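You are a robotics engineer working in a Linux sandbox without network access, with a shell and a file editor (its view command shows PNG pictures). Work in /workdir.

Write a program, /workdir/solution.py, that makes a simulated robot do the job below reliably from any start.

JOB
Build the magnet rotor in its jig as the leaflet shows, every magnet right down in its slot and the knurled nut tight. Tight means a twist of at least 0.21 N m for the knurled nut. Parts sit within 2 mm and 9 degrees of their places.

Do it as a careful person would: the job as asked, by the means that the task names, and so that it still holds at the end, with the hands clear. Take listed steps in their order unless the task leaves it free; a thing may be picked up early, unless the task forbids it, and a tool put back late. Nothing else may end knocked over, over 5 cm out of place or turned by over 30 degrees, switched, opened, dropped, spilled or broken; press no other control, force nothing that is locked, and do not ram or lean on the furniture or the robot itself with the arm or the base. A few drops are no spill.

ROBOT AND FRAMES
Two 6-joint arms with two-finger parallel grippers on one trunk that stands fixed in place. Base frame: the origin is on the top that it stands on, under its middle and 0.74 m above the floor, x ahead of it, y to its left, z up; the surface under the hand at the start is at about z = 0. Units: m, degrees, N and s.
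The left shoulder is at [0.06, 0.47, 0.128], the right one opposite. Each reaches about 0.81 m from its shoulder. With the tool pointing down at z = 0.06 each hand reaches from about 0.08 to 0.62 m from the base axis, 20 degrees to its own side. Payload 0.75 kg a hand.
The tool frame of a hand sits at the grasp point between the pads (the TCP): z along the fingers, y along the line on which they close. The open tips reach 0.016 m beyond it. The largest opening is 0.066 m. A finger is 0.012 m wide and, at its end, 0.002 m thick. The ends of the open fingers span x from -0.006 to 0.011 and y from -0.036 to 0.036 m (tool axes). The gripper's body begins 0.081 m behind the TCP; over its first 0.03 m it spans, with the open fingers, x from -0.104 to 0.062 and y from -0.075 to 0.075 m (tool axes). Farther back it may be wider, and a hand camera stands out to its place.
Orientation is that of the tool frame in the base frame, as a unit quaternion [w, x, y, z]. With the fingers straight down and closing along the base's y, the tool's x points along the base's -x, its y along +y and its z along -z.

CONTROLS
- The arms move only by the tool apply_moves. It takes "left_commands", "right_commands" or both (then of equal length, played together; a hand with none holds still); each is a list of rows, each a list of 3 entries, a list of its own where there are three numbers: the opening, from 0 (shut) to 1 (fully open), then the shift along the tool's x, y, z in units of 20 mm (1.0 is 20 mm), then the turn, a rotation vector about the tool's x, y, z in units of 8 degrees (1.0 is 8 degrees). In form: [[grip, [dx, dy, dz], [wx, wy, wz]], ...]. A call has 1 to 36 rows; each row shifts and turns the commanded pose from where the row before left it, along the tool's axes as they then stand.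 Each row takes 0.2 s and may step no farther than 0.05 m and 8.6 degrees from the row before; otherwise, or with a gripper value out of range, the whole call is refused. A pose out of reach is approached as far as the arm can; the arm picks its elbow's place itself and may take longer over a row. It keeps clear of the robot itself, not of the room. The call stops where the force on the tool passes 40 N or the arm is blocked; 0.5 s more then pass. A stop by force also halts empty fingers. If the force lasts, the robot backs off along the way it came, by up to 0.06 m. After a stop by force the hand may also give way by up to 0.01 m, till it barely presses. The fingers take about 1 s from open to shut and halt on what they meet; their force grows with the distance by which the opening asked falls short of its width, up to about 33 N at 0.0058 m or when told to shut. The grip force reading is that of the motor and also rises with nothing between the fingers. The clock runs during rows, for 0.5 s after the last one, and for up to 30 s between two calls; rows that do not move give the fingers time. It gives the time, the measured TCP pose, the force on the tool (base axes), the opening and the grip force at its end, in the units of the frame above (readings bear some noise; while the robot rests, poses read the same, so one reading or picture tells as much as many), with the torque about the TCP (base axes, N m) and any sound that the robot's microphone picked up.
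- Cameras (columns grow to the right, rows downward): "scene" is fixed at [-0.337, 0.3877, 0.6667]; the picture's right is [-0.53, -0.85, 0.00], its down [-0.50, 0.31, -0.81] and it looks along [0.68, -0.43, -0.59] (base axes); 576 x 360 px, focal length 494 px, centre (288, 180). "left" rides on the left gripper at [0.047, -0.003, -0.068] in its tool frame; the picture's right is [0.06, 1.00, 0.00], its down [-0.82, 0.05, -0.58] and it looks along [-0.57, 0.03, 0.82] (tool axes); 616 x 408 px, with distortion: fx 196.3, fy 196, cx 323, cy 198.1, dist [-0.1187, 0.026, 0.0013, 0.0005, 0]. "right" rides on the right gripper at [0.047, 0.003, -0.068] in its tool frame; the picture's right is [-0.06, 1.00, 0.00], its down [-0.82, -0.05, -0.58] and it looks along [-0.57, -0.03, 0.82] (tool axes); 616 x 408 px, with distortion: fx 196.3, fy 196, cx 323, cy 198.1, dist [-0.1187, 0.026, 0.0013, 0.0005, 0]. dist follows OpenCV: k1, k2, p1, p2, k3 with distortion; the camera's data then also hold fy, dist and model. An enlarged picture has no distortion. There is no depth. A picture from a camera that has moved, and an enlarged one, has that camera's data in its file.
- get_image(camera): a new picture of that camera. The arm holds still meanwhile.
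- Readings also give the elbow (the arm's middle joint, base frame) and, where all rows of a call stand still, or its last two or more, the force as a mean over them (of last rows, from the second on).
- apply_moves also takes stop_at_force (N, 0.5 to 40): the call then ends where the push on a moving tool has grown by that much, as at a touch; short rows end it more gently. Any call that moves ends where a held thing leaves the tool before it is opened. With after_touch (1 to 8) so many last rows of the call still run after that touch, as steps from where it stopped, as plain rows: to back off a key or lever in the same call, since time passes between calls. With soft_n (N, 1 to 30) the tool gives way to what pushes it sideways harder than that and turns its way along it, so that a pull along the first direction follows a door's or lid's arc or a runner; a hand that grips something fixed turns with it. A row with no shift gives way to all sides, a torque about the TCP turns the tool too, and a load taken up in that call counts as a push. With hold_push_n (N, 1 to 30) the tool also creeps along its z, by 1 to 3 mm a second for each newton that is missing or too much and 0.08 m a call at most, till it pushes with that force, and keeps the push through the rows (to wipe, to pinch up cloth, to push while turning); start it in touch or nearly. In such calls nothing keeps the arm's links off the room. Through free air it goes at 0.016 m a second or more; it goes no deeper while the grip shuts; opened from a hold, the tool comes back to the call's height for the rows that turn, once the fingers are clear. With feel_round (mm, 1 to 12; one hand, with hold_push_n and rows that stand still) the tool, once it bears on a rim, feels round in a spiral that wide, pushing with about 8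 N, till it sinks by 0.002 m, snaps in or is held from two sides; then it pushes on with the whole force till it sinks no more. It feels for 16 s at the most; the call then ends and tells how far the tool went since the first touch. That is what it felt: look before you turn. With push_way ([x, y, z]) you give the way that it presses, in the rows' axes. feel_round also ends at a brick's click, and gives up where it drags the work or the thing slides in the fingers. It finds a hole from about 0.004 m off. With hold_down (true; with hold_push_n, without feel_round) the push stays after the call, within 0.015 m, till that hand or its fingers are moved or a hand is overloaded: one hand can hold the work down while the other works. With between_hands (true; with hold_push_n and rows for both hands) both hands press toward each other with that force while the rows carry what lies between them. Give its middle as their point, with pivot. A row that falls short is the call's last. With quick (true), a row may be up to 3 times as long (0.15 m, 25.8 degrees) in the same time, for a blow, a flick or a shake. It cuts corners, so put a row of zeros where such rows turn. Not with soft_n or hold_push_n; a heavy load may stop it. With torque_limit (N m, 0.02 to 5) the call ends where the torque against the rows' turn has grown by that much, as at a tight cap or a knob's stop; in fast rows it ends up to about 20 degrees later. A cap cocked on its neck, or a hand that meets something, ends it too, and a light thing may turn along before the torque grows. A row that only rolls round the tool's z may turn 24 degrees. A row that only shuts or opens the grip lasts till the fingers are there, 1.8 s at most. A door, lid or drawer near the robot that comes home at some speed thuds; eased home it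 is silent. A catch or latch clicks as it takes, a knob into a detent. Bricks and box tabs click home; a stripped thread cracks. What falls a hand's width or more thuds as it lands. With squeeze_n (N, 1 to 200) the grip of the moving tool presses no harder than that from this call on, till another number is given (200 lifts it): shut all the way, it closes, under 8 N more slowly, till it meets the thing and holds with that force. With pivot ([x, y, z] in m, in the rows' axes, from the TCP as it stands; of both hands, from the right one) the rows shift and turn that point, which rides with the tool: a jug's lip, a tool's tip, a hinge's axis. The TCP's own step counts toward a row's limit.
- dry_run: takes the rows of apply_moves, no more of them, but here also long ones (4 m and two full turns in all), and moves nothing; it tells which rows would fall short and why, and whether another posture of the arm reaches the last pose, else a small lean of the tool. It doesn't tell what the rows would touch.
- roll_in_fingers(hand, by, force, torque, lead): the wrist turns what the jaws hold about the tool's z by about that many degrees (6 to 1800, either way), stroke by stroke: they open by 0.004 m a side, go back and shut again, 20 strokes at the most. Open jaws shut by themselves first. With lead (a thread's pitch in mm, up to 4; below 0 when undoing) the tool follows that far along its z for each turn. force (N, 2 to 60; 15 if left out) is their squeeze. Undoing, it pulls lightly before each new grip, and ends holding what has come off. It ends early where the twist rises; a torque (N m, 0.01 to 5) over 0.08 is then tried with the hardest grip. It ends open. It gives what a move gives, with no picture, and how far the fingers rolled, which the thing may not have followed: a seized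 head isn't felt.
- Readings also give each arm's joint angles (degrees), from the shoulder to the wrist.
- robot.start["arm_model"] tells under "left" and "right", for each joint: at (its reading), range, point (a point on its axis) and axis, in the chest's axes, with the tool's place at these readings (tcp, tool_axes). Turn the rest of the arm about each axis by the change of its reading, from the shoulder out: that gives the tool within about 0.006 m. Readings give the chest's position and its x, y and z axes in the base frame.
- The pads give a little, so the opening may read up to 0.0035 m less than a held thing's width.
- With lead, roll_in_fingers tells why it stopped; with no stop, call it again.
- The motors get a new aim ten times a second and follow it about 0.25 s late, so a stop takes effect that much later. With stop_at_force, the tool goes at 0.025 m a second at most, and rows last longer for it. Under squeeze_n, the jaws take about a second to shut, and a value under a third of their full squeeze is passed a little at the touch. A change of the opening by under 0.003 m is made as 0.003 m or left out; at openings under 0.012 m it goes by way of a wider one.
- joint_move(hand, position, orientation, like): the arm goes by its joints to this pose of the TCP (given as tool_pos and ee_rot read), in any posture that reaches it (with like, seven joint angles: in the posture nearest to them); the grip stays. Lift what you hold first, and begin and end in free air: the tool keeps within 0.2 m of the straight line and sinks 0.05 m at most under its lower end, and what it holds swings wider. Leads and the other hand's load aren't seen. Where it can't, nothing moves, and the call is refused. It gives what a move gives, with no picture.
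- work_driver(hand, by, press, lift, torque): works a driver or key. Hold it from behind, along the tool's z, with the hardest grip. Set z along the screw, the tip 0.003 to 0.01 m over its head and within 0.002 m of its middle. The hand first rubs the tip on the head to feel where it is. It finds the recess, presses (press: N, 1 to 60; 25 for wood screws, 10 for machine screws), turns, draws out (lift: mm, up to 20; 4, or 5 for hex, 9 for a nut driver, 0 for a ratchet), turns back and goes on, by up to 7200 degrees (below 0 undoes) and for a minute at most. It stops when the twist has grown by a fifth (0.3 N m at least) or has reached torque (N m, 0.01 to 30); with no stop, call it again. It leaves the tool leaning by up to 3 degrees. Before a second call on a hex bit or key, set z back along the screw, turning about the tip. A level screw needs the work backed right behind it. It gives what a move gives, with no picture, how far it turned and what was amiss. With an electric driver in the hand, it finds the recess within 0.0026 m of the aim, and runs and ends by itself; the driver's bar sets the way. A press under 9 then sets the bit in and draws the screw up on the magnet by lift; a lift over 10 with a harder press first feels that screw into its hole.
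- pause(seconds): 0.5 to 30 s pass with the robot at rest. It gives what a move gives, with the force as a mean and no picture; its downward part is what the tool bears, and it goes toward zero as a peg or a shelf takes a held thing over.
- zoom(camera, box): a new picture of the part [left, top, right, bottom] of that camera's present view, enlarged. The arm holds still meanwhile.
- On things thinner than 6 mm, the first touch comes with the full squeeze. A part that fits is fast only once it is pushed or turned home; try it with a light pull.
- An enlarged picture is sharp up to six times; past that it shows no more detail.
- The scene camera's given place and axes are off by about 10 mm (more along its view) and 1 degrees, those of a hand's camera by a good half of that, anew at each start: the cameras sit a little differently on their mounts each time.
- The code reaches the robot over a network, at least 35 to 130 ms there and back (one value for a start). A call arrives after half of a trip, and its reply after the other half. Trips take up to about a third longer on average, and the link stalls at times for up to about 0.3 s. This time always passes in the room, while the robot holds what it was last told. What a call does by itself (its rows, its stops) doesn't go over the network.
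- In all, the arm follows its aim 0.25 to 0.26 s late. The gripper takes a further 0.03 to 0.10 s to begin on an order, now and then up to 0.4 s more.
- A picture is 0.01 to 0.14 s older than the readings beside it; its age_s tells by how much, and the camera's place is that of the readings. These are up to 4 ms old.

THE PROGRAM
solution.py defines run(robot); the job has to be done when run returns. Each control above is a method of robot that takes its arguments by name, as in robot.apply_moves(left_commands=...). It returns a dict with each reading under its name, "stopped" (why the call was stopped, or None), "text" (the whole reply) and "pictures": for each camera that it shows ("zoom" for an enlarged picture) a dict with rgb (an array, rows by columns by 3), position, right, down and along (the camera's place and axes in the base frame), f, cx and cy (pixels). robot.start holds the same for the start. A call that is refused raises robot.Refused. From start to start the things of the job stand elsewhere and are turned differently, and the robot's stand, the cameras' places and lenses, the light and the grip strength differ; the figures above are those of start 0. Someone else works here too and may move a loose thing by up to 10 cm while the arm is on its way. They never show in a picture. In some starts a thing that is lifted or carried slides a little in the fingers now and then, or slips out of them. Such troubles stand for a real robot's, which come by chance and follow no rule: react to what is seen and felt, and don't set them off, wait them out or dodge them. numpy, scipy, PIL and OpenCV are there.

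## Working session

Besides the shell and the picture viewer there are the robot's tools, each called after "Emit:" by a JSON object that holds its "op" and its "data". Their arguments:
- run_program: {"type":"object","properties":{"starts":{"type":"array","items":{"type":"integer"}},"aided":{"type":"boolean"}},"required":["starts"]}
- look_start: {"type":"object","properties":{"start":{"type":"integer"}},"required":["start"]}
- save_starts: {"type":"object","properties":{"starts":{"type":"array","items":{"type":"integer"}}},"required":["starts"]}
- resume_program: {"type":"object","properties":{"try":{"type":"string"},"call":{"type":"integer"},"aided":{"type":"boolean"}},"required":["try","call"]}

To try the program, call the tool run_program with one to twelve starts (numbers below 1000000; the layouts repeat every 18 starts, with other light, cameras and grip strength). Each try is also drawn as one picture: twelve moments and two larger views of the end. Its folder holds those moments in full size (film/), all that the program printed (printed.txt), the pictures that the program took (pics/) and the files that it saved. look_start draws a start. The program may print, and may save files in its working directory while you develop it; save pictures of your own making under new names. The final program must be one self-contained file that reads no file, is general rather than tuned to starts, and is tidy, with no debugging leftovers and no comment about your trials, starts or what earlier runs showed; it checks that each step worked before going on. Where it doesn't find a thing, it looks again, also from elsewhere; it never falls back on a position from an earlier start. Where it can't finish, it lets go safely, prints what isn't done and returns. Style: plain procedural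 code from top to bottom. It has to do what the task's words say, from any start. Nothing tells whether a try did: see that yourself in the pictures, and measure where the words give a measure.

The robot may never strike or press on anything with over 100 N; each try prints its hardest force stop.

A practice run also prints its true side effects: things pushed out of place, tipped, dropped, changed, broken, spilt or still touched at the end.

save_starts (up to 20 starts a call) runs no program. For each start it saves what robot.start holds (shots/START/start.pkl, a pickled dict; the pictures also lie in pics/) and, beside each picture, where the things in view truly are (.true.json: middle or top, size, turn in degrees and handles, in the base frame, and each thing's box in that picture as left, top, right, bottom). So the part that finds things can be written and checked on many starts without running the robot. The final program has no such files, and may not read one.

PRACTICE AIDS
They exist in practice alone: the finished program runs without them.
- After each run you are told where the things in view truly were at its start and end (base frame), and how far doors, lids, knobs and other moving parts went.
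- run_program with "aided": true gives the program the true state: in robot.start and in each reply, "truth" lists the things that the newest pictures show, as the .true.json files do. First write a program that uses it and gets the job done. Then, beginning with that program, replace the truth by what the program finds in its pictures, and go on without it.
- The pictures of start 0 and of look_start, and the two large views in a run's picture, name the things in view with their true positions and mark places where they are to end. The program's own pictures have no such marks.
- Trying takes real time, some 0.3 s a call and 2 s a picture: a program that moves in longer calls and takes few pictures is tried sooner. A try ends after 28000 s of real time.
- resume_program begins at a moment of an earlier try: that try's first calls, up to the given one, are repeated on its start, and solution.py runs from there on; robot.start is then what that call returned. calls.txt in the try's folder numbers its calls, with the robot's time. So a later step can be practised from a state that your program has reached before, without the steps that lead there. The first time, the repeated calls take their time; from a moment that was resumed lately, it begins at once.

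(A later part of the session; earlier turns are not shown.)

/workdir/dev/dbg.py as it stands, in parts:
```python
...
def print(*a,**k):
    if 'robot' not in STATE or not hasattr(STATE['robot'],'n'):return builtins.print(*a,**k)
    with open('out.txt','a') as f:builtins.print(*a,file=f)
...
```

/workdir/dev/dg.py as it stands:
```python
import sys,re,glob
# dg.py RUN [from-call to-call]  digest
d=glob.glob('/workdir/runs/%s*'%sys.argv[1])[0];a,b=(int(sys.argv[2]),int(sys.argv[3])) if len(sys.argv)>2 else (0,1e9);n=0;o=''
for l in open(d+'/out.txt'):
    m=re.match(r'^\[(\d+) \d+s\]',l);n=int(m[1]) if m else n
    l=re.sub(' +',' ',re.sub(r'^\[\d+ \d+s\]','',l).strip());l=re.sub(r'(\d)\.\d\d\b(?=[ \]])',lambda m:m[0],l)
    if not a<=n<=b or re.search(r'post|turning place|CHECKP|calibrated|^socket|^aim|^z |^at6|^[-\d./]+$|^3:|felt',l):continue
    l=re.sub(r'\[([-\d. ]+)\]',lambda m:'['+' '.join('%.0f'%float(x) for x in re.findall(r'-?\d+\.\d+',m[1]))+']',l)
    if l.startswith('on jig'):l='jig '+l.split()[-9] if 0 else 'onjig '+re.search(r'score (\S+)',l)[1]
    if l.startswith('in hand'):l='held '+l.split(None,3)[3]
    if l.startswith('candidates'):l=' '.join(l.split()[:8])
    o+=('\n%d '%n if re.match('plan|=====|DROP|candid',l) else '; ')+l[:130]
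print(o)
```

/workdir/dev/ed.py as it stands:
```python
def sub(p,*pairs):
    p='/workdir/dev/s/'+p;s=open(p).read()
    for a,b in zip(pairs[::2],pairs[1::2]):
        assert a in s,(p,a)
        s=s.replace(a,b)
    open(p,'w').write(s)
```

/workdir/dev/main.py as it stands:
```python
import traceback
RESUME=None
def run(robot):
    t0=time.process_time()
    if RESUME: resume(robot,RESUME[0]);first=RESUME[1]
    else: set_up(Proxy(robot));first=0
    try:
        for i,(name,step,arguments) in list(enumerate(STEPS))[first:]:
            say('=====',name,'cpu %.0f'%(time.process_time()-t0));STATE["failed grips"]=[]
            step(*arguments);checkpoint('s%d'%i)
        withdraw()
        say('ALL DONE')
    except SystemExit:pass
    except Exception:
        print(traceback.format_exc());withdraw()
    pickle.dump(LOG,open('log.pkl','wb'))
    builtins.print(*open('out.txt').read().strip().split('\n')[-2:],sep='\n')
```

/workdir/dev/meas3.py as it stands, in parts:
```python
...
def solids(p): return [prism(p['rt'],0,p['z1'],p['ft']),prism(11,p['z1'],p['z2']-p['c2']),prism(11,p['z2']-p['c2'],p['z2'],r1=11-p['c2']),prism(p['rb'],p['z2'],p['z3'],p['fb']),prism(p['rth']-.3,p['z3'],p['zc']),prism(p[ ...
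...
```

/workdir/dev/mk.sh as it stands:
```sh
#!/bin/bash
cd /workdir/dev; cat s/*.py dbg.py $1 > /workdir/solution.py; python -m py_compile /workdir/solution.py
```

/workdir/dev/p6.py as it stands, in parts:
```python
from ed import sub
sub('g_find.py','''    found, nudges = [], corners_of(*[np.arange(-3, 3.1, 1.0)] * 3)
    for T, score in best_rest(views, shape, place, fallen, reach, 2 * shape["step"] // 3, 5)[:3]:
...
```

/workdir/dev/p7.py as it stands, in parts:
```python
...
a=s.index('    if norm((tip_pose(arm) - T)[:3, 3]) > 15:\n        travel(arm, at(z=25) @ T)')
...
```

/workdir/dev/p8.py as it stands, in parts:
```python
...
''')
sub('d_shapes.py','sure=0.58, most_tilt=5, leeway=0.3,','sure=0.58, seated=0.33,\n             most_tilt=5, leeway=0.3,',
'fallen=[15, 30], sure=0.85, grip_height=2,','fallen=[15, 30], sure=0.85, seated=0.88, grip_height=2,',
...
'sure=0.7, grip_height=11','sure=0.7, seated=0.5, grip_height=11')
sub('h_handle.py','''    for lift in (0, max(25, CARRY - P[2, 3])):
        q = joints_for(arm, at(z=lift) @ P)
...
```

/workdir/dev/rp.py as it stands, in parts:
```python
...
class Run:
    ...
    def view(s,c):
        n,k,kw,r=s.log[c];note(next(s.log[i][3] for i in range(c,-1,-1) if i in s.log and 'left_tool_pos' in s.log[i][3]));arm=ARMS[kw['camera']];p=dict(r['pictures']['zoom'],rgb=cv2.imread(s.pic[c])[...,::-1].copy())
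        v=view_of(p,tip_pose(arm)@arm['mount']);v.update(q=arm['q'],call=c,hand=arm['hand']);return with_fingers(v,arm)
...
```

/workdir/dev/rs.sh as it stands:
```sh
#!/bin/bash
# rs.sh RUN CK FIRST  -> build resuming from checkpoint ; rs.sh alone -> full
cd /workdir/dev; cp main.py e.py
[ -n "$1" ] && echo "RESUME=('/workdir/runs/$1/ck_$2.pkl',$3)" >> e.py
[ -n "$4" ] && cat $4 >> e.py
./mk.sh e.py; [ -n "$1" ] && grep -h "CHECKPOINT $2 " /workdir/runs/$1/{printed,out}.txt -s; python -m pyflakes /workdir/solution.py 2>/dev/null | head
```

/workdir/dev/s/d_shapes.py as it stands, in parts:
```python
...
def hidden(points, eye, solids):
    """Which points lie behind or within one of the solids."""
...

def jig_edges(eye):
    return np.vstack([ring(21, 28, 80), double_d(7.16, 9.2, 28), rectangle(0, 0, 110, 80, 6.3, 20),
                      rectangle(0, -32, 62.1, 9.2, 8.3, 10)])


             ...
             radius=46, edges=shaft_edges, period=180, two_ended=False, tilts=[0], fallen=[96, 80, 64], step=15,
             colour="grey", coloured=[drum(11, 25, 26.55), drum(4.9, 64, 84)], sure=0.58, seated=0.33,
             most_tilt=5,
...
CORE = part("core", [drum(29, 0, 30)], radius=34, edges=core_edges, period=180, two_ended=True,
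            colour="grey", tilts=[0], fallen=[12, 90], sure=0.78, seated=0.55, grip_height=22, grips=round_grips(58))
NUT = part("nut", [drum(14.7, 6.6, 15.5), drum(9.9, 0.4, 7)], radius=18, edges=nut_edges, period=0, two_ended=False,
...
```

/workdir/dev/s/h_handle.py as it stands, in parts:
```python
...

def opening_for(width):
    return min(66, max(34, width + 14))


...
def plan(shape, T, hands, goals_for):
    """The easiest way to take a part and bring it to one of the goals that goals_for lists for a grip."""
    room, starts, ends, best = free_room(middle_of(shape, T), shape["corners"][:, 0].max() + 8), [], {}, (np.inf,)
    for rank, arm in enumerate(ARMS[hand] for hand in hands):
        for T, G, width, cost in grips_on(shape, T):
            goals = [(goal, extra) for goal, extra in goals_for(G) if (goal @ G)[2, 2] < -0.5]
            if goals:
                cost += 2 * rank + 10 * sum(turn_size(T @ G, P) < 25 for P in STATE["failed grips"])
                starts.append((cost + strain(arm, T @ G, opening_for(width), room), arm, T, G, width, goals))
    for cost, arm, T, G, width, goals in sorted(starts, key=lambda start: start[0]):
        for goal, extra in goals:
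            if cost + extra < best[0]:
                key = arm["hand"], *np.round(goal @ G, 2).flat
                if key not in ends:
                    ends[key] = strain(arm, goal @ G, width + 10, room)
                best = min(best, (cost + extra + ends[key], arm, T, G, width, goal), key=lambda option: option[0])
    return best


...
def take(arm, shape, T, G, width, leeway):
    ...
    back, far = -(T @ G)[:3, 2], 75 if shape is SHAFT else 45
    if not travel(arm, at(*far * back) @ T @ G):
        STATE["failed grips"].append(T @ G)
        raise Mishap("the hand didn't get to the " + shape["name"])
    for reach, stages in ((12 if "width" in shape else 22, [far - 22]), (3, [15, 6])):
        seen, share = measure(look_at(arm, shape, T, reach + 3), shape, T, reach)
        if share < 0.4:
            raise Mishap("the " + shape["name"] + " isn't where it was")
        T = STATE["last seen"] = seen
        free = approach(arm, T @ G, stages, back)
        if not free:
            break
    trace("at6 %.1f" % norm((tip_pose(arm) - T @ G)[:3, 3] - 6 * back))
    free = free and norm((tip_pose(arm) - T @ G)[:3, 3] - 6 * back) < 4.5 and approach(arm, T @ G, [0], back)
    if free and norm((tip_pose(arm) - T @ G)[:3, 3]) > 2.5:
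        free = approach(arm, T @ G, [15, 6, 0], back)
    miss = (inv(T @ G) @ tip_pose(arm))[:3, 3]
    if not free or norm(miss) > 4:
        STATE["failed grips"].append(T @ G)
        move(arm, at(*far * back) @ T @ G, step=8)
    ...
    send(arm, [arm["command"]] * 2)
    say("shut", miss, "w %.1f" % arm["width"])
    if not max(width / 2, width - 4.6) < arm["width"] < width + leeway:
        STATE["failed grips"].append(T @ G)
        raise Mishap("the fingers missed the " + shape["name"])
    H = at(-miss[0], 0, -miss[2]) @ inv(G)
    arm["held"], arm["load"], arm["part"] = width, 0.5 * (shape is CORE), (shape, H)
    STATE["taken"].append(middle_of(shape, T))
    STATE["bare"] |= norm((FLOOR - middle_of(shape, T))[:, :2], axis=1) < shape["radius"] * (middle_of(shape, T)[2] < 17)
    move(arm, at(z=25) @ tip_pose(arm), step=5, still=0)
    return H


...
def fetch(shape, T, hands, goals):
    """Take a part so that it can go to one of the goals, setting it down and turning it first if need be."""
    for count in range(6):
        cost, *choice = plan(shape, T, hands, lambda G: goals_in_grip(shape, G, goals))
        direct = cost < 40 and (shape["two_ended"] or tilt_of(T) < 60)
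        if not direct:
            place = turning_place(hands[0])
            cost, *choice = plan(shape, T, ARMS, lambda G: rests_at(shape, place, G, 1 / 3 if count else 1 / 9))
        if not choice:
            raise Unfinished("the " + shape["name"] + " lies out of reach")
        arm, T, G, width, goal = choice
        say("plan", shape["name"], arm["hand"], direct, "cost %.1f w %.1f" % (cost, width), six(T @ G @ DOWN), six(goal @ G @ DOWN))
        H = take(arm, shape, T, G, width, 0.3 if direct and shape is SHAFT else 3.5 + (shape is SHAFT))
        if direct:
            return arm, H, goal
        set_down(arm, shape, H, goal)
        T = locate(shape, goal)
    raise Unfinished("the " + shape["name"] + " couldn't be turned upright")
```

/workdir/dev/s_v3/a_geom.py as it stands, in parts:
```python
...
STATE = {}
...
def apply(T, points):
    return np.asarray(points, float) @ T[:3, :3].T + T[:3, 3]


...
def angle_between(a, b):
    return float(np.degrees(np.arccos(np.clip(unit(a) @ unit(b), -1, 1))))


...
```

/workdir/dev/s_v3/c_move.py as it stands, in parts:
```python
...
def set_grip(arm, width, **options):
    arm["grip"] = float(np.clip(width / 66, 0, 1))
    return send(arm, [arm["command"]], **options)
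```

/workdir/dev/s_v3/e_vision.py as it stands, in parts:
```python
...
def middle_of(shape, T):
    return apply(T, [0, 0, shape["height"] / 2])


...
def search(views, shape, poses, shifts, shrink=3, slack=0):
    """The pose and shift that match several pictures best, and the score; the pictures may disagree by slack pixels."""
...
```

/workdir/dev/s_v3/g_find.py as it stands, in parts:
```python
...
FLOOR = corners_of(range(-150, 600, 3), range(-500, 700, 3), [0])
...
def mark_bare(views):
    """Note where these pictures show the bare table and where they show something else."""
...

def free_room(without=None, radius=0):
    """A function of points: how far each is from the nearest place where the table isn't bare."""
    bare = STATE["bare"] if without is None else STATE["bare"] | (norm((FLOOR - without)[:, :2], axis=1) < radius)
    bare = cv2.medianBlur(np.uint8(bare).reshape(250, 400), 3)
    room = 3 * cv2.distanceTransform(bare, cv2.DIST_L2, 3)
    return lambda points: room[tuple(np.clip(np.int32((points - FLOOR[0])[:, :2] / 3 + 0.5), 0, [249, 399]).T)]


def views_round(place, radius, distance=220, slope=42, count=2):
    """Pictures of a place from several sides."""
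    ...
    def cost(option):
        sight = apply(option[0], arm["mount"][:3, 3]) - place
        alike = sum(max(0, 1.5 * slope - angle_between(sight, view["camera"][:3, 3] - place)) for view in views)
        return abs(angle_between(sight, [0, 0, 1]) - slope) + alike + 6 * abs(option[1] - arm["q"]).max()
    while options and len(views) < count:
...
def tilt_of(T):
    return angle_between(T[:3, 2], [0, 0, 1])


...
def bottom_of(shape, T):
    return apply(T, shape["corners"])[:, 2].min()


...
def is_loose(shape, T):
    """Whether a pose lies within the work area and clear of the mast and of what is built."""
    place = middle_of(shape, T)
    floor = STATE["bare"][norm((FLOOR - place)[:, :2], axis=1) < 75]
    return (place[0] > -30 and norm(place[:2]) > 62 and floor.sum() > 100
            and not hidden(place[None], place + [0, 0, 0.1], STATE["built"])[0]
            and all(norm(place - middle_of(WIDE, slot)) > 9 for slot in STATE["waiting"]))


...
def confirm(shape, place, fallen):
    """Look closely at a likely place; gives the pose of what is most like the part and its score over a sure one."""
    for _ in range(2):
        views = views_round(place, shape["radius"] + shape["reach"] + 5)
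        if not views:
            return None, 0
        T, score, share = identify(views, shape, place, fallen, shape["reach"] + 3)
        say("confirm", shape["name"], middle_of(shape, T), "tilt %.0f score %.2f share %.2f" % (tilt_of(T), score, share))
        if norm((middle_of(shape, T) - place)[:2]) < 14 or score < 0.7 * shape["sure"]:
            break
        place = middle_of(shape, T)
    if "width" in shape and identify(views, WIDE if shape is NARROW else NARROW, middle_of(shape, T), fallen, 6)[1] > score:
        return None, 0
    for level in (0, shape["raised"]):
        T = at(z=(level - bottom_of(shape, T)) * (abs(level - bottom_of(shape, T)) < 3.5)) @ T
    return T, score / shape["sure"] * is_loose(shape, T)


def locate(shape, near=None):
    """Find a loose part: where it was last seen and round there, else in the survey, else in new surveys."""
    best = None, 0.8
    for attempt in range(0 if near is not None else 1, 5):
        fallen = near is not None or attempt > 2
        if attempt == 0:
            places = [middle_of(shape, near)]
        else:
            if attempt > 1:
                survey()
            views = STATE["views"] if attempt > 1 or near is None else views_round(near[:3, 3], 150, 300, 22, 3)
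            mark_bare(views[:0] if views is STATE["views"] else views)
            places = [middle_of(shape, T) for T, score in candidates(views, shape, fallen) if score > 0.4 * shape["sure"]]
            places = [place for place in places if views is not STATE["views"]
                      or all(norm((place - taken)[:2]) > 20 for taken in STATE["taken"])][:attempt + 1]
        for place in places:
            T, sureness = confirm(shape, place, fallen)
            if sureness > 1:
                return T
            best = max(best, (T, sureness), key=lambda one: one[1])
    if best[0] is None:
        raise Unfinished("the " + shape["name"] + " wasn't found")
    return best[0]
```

View /workdir/m1.png

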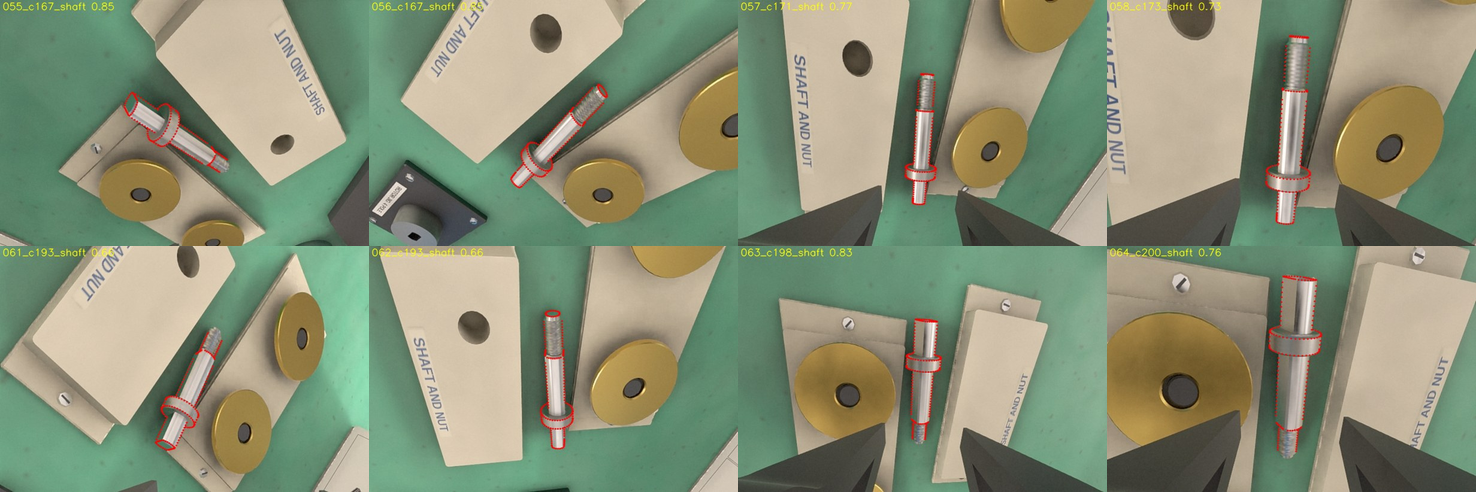

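```bash
cd /workdir/runs; python - <<'E'
import glob,re,collections,numpy as np
R=collections.defaultdict(list)
for f in sorted(glob.glob('04[39]*/out.txt')+glob.glob('05*/out.txt')):
    L=open(f).read().split('\n');C=[];good=[]
    for i,l in enumerate(L):
        m=re.search(r'confirm (.*?) \[(.*?)\] tilt (\d+) score (\S+) share (\S+)',l)
        if m:C.append((i,m[1],np.array(re.findall(r'-?\d+\.\d+',m[2]),float),int(m[3]),float(m[4]),float(m[5])))
        m=re.search(r'plan (.*?) (left|right) .*?\[(.*?)\]',l)
        if m and any('shut' in x for x in L[i+1:i+4]):good.append((m[1],np.array(re.findall(r'-?\d+\.\d+',m[3]),float)[3:5]))
    for i,n,p,t,s,sh in C:
        ok=any(g==n and np.linalg.norm(q-p[:2])<14 for g,q in good) or (n=='tray')
        R[n,ok,t>5 and t<175].append((s,sh,f[:12],p.round().astype(int).tolist(),t))
for k in sorted(R):
    v=R[k];a=np.array([x[:2] for x in v])
    if k[1]:print(k,len(v),'score',np.percentile(a[:,0],[0,10,50]).round(2),'share',np.percentile(a[:,1],[0,10,50]).round(2),'low:',[(x[0],x[1]) for x in sorted(v,key=lambda x:x[0]+x[1])[:7]])
    else:print(k,len(v),'top:',[(x[0],x[1],x[2][-3:],*x[3],x[4]) for x in sorted(v,key=lambda x:-x[0]-x[1])[:9]])
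E
```

```text
('core', False, False) 5 top: [(0.95, 0.95, '218', 405, 367, 15, 0), (0.96, 0.94, '220', 42, 285, 15, 0), (0.92, 0.97, '241', 352, 424, 15, 0), (0.25, 0.17, '282', 212, 75, 22, 5), (0.23, 0.13, '282', 214, 79, 20, 0)]
('core', False, True) 181 top: [(0.67, 0.96, '282', 387, 15, 30, 90), (0.68, 0.9, '282', 388, 15, 28, 90), (0.6, 0.92, '282', 387, 15, 29, 90), (0.54, 0.93, '282', 386, 16, 28, 90), (0.63, 0.83, '282', 386, 15, 31, 90), (0.67, 0.77, '282', 204, 76, 19, 106), (0.6, 0.81, '282', 388, 15, 27, 90), (0.66, 0.72, '275', 258, 74, 20, 74), (0.64, 0.73, '275', 256, 76, 20, 76)]
('core', True, False) 33 score [0.7  0.71 0.95] share [0.54 0.64 0.85] low: [(0.73, 0.55), (0.76, 0.54), (0.7, 0.64), (0.7, 0.68), (0.7, 0.75), (0.71, 0.77), (0.72, 0.76)]
('core', True, True) 9 score [0.13 0.46 0.78] share [0.06 0.24 0.74] low: [(0.13, 0.06), (0.54, 0.29), (0.79, 0.7), (0.76, 0.73), (0.79, 0.74), (0.74, 0.89), (0.78, 0.86)]
('nut', False, False) 7 top: [(1.01, 0.63, '244', 262, 123, 9, 180), (1.0, 0.63, '244', 262, 124, 9, 180), (0.99, 0.62, '244', 262, 124, 9, 180), (1.07, 0.51, '244', 263, 124, 8, 176), (0.97, 0.61, '244', 262, 123, 7, 180), (0.99, 0.59, '244', 263, 123, 8, 180), (0.95, 0.6, '244', 263, 124, 8, 180)]
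('nut', True, False) 17 score [1.07 1.08 1.11] share [0.51 0.53 0.61] low: [(1.11, 0.51), (1.08, 0.56), (1.15, 0.51), (1.09, 0.58), (1.11, 0.56), (1.15, 0.55), (1.07, 0.64)]
('nut', True, True) 10 score [0.81 0.82 0.88] share [0.55 0.59 0.7 ] low: [(0.82, 0.55), (0.81, 0.61), (0.85, 0.59), (0.87, 0.61), (0.88, 0.74), (0.89, 0.74), (0.88, 0.79)]
('plate', False, False) 1 top: [(1.22, 0.85, '239', 352, 216, 18, 0)]
('plate', True, False) 60 score [0.34 0.82 1.25] share [0.19 0.36 0.79] low: [(0.34, 0.19), (0.37, 0.2), (0.68, 0.31), (0.71, 0.31), (0.78, 0.36), (0.82, 0.35), (0.83, 0.35)]
('plate', True, True) 5 score [0.32 0.32 1.13] share [0.22 0.22 0.58] low: [(0.32, 0.22), (0.33, 0.23), (1.13, 0.58), (1.23, 0.65), (1.15, 0.9)]
('shaft', False, False) 20 top: [(0.91, 0.84, '262', 91, -79, 42, 0), (0.9, 0.84, '262', 90, -82, 43, 0), (0.89, 0.84, '262', 90, -80, 42, 0), (0.85, 0.86, '266', 148, 220, 42, 0), (0.88, 0.83, '248', 149, 219, 42, 0), (0.91, 0.8, '262', 91, -83, 43, 0), (0.86, 0.84, '261', 149, 218, 42, 0), (0.85, 0.83, '248', 150, 219, 42, 0), (0.87, 0.8, '248', 150, 220, 43, 0)]
('shaft', False, True) 115 top: [(0.79, 0.85, '285', 201, 266, 8, 96), (0.78, 0.77, '285', 201, 267, 10, 95), (0.76, 0.75, '285', 201, 265, 8, 96), (0.68, 0.82, '222', 85, 156, 8, 96), (0.82, 0.64, '285', 201, 266, 9, 96), (0.76, 0.66, '285', 201, 266, 8, 96), (0.72, 0.68, '222', 86, 157, 8, 96), (0.77, 0.6, '285', 201, 266, 10, 95), (0.71, 0.64, '222', 85, 157, 9, 95)]
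('shaft', True, False) 75 score [0.63 0.75 0.86] share [0.5  0.64 0.79] low: [(0.63, 0.56), (0.8, 0.5), (0.81, 0.56), (0.81, 0.58), (0.81, 0.6), (0.69, 0.73), (0.83, 0.6)]
('shaft', True, True) 41 score [0.15 0.46 0.65] share [0.17 0.44 0.64] low: [(0.15, 0.17), (0.32, 0.34), (0.43, 0.35), (0.46, 0.43), (0.46, 0.46), (0.65, 0.44), (0.6, 0.58)]
('tray', True, False) 38 score [0.33 0.85 1.12] share [0.4  0.82 0.97] low: [(0.33, 0.4), (0.36, 0.43), (0.83, 0.7), (0.86, 0.76), (0.81, 0.96), (0.88, 0.9), (0.92, 0.93)]
('wide magnet', False, True) 21 top: [(0.89, 0.66, '249', 370, 88, 19, 64), (0.87, 0.64, '250', 458, 29, 20, 62), (0.86, 0.59, '250', 461, 27, 16, 53), (0.68, 0.74, '250', 542, 681, 4, 90), (0.87, 0.53, '250', 285, -107, 26, 51), (0.81, 0.56, '250', 460, 14, 17, 67), (0.66, 0.64, '250', 542, 678, 14, 92), (0.81, 0.47, '249', 359, 81, 32, 62), (0.8, 0.43, '249', 375, 78, 15, 69)]
```

```bash
cd /workdir/runs; grep -H "confirm \(core\|plate\|tray\)" 049*/out.txt 05[0-7]*/out.txt 043*/out.txt | awk '{for(i=1;i<=NF;i++)if($i=="score")s=$(i+1); if(s<0.9)print}' | sed 's/\/out.txt//' | cut -c1-110 | head -50
```

```text
051_start217:[246 482s] confirm tray [264.92 -129.49  14.70] tilt 0 score 0.83 share 0.70
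051_start217:[250 492s] confirm tray [203.34 -129.94  15.89] tilt 0 score 0.36 share 0.43
051_start220:[253 490s] confirm tray [213.16 -131.73  15.14] tilt 0 score 0.86 share 0.76
052_start220:[211 426s] confirm core [ 55.91 266.18  32.06] tilt 26 score 0.17 share 0.18
052_start241:[201 391s] confirm core [357.65 436.83  50.43] tilt 89 score 0.16 share 0.18
053_start247:[198 366s] confirm core [150.85 341.35  15.37] tilt 0 score 0.87 share 0.88
053_start248:[223 385s] confirm core [198.29 465.65  14.81] tilt 0 score 0.86 share 0.74
053_start249:[277 554s] confirm tray [212.88 -124.16  14.91] tilt 0 score 0.88 share 0.98
053_start249:[359 764s] confirm tray [213.01 -124.54  14.39] tilt 0 score 0.88 share 0.90
053_start249:[399 864s] confirm tray [212.86 -125.76  15.88] tilt 0 score 0.81 share 0.96
053_start249:[408 893s] confirm tray [242.03 322.38  -6.29] tilt 0 score 0.33 share 0.40
043_start218:[198 401s] confirm core [390.96 388.50  26.87] tilt 98 score 0.05 share 0.01
043_start228:[212 444s] confirm plate [308.91 215.28  11.22] tilt 0 score 0.71 share 0.31
043_start228:[216 454s] confirm plate [296.84 307.86  13.32] tilt 0 score 0.83 share 0.35
043_start228:[258 529s] confirm plate [296.17 306.66  13.30] tilt 0 score 0.82 share 0.35
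043_start228:[262 539s] confirm plate [307.27 214.55  13.83] tilt 0 score 0.68 share 0.31
043_start228:[266 548s] confirm plate [296.62 306.68  12.24] tilt 0 score 0.83 share 0.46
043_start228:[306 623s] confirm plate [293.86 307.72  14.13] tilt 1 score 0.78 share 0.36
043_start228:[310 631s] confirm plate [296.99 306.95  12.77] tilt 1 score 0.85 share 0.47
043_start228:[314 639s] confirm plate [296.36 307.63  13.64] tilt 1 score 0.85 share 0.41
043_start228:[318 650s] confirm plate [296.81 215.73  11.29] tilt 1 score 0.79 share 0.42
043_start228:[399 793s] confirm plate [305.00 210.96   3.65] tilt 9 score 0.32 share 0.22
043_start228:[409 818s] confirm plate [297.13 307.01  12.63] tilt 1 score 0.84 share 0.46
043_start228:[413 826s] confirm plate [297.35 306.87  12.69] tilt 1 score 0.86 share 0.45
043_start228:[482 981s] confirm core [354.58   5.51  16.33] tilt 0 score 0.76 share 0.54
043_start228:[486 990s] confirm core [356.97   4.31  15.46] tilt 0 score 0.71 share 0.77
043_start228:[529 1073s] confirm core [355.37   5.13  16.05] tilt 0 score 0.70 share 0.64
043_start228:[533 1082s] confirm core [357.49   4.20  14.54] tilt 0 score 0.70 share 0.75
043_start228:[537 1092s] confirm core [356.62   5.10  16.37] tilt 0 score 0.70 share 0.68
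043_start228:[578 1182s] confirm core [356.64   5.04  15.55] tilt 0 score 0.72 share 0.76
043_start228:[582 1194s] confirm core [207.59  77.60  19.89] tilt 100 score 0.35 share 0.24
043_start228:[622 1286s] confirm core [355.23   5.33  17.11] tilt 0 score 0.73 share 0.55
043_start228:[626 1299s] confirm core [229.35  93.75  35.03] tilt 103 score 0.27 share 0.17
043_start228:[631 1316s] confirm core [206.14  83.34  28.49] tilt 91 score 0.44 share 0.28
043_start228:[636 1334s] confirm core [483.34 -123.15  44.54] tilt 84 score 0.47 share 0.48
043_start228:[820 1784s] confirm core [358.81  19.46  25.78] tilt 96 score 0.05 share 0.01
043_start228:[830 1817s] confirm core [462.06   0.92  56.20] tilt 97 score 0.41 share 0.50
043_start228:[834 1825s] confirm core [473.79  -2.34  47.63] tilt 85 score 0.44 share 0.50
043_start228:[878 1922s] confirm core [ 66.04 -389.87  22.39] tilt 107 score 0.38 share 0.42
043_start228:[882 1930s] confirm core [ 79.03 -386.24  27.12] tilt 94 score 0.46 share 0.45
043_start228:[886 1938s] confirm core [ 97.84 -387.18  47.59] tilt 91 score 0.44 share 0.26
043_start228:[926 2025s] confirm core [471.27 265.02  27.88] tilt 93 score 0.45 share 0.46
043_start228:[967 2113s] confirm core [256.72  76.43  18.08] tilt 15 score 0.23 share 0.18
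043_start228:[972 2131s] confirm core [231.16  68.04  30.70] tilt 87 score 0.30 share 0.21
043_start228:[977 2150s] confirm core [479.87 -123.61  41.38] tilt 84 score 0.48 share 0.49
```

```bash
cd /workdir/dev; python - <<'E'
from ed import sub
sub('d_shapes.py','fallen=[12, 90], sure=0.78','fallen=[12, 90], sure=0.62','sure=0.58, seated=0.33','sure=0.55, seated=0.33',
'''def jig_edges''','''def within(points, solids, depth=0):
    """Which points lie so deep within one of the solids."""
    return np.any([(points @ planes[:, :3].T < planes[:, 3] - depth).all(1) for planes in solids], axis=0)


def jig_edges''')
sub('g_find.py',
'''def free_room(without=None, radius=0):
    """A function of points: how far each is from the nearest place where the table isn't bare."""
    bare = STATE["bare"] if without is None else STATE["bare"] | (norm((FLOOR - without)[:, :2], axis=1) < radius)
    bare = cv2.medianBlur(np.uint8(bare).reshape(250, 400), 3)
''','''def under(shape, T, margin):
    """Which points of the table lie under a part or within a margin round it."""
    sides = ConvexHull(apply(T, shape["corners"])[:, :2]).equations
    return (FLOOR[:, :2] @ sides[:, :2].T + sides[:, 2]).max(1) < margin


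def free_room(without=False):
    """A function of points: how far each is from the nearest place where the table isn't bare."""
    bare = cv2.medianBlur(np.uint8(STATE["bare"] | without).reshape(250, 400), 3)
''',
'''            and not hidden(place[None], place + [0, 0, 0.1], STATE["built"])[0]
''','''            and within(np.vstack([apply(T, shape["corners"]), [place] * 9]), STATE["built"], 2).mean() < 0.06
''',
'''    return T, score / shape["sure"] * is_loose(shape, T)''',
'''    propped = "width" in shape and 15 < tilt_of(T) % 90 < 75
    return T, score / shape["sure"] * (0.55 + 0.6 * share - 0.15 * propped) * is_loose(shape, T)''',
'''            views = STATE["views"] if attempt > 1 or near is None else views_round(near[:3, 3], 150, 300, 22, 3)
            mark_bare(views[:0] if views is STATE["views"] else views)
''','''            views = STATE["views"]
            if attempt == 1 and near is not None:
                views = views_round(near[:3, 3], 150, 300, 22, 3)
                mark_bare(views)
''',
'''        sight = apply(option[0], arm["mount"][:3, 3]) - place
        alike = sum(max(0, 1.5 * slope - angle_between(sight, view["camera"][:3, 3] - place)) for view in views)
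        return abs(angle_between(sight, [0, 0, 1])''','''        ray = apply(option[0], arm["mount"][:3, 3]) - place
        alike = sum(max(0, 1.5 * slope - angle_between(ray, view["camera"][:3, 3] - place)) for view in views)
        return abs(angle_between(ray, [0, 0, 1])''')
sub('h_handle.py',
'''def opening_for(width):
    return min(66, max(34, width + 14))
''','''def opening_for(width, low=False):
    """How far to open for a grip; more narrowly round a part that lies low, among other things."""
    return min(66, width + 10 if low else max(34, width + 14))
''',
'''free_room(middle_of(shape, T), shape["corners"][:, 0].max() + 8), [], {}, (np.inf,)''',
'''free_room(under(shape, T, 7)), [], {}, (np.inf,)
    low = middle_of(shape, T)[2] < 14''',
'opening_for(width), room), arm','opening_for(width, low), room), arm',
'''        T = STATE["last seen"] = seen
''','''        T = STATE["last seen"] = seen
        if len(stages) > 1 and middle_of(shape, T)[2] < 14:
            set_grip(arm, opening_for(width, True))
''',
'''    STATE["bare"] |= norm((FLOOR - middle_of(shape, T))[:, :2], axis=1) < shape["radius"] * (middle_of(shape, T)[2] < 17)
''','''    if bottom_of(shape, T) < 2:
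        STATE["bare"] |= under(shape, T, 6)
''',
'(shape["two_ended"] or tilt_of(T) < 60)','(tilt_of(T) < 60 or "width" in shape)')
E
grep -n "free_room(" s/*.py; grep -n "two_ended" s/*.py
```

```text
s/g_find.py:94:def free_room(without=False):
s/h_handle.py:56:    room, starts, ends, best = free_room(under(shape, T, 7)), [], {}, (np.inf,)
s/h_handle.py:76:    room, spots = free_room(), corners_of(range(60, 400, 30), range(-80, 520, 30), [0])
s/d_shapes.py:124:                period=180, two_ended=True, colour="dark", tilts=[0], fallen=[30, 60, 90], sure=0.8, most_tilt=-22.5,
s/d_shapes.py:154:             radius=46, edges=shaft_edges, period=180, two_ended=False, tilts=[0], fallen=[96, 80, 64], step=15,
s/d_shapes.py:161:PLATE = part("plate", [drum(29, 0, 4)], radius=31, edges=plate_edges, solids=[], period=0, two_ended=True,
s/d_shapes.py:163:CORE = part("core", [drum(29, 0, 30)], radius=34, edges=core_edges, period=180, two_ended=True,
s/d_shapes.py:165:NUT = part("nut", [drum(14.7, 6.6, 15.5), drum(9.9, 0.4, 7)], radius=18, edges=nut_edges, period=0, two_ended=False,
s/h_handle.py:44:    for T in [T] + [T @ at(z=shape["height"]) @ rx(180)] * (shape["two_ended"] and tilt_of(T) > 60):
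```

```bash
cd /workdir/dev
./rs.sh
```

```text
(no output)
```

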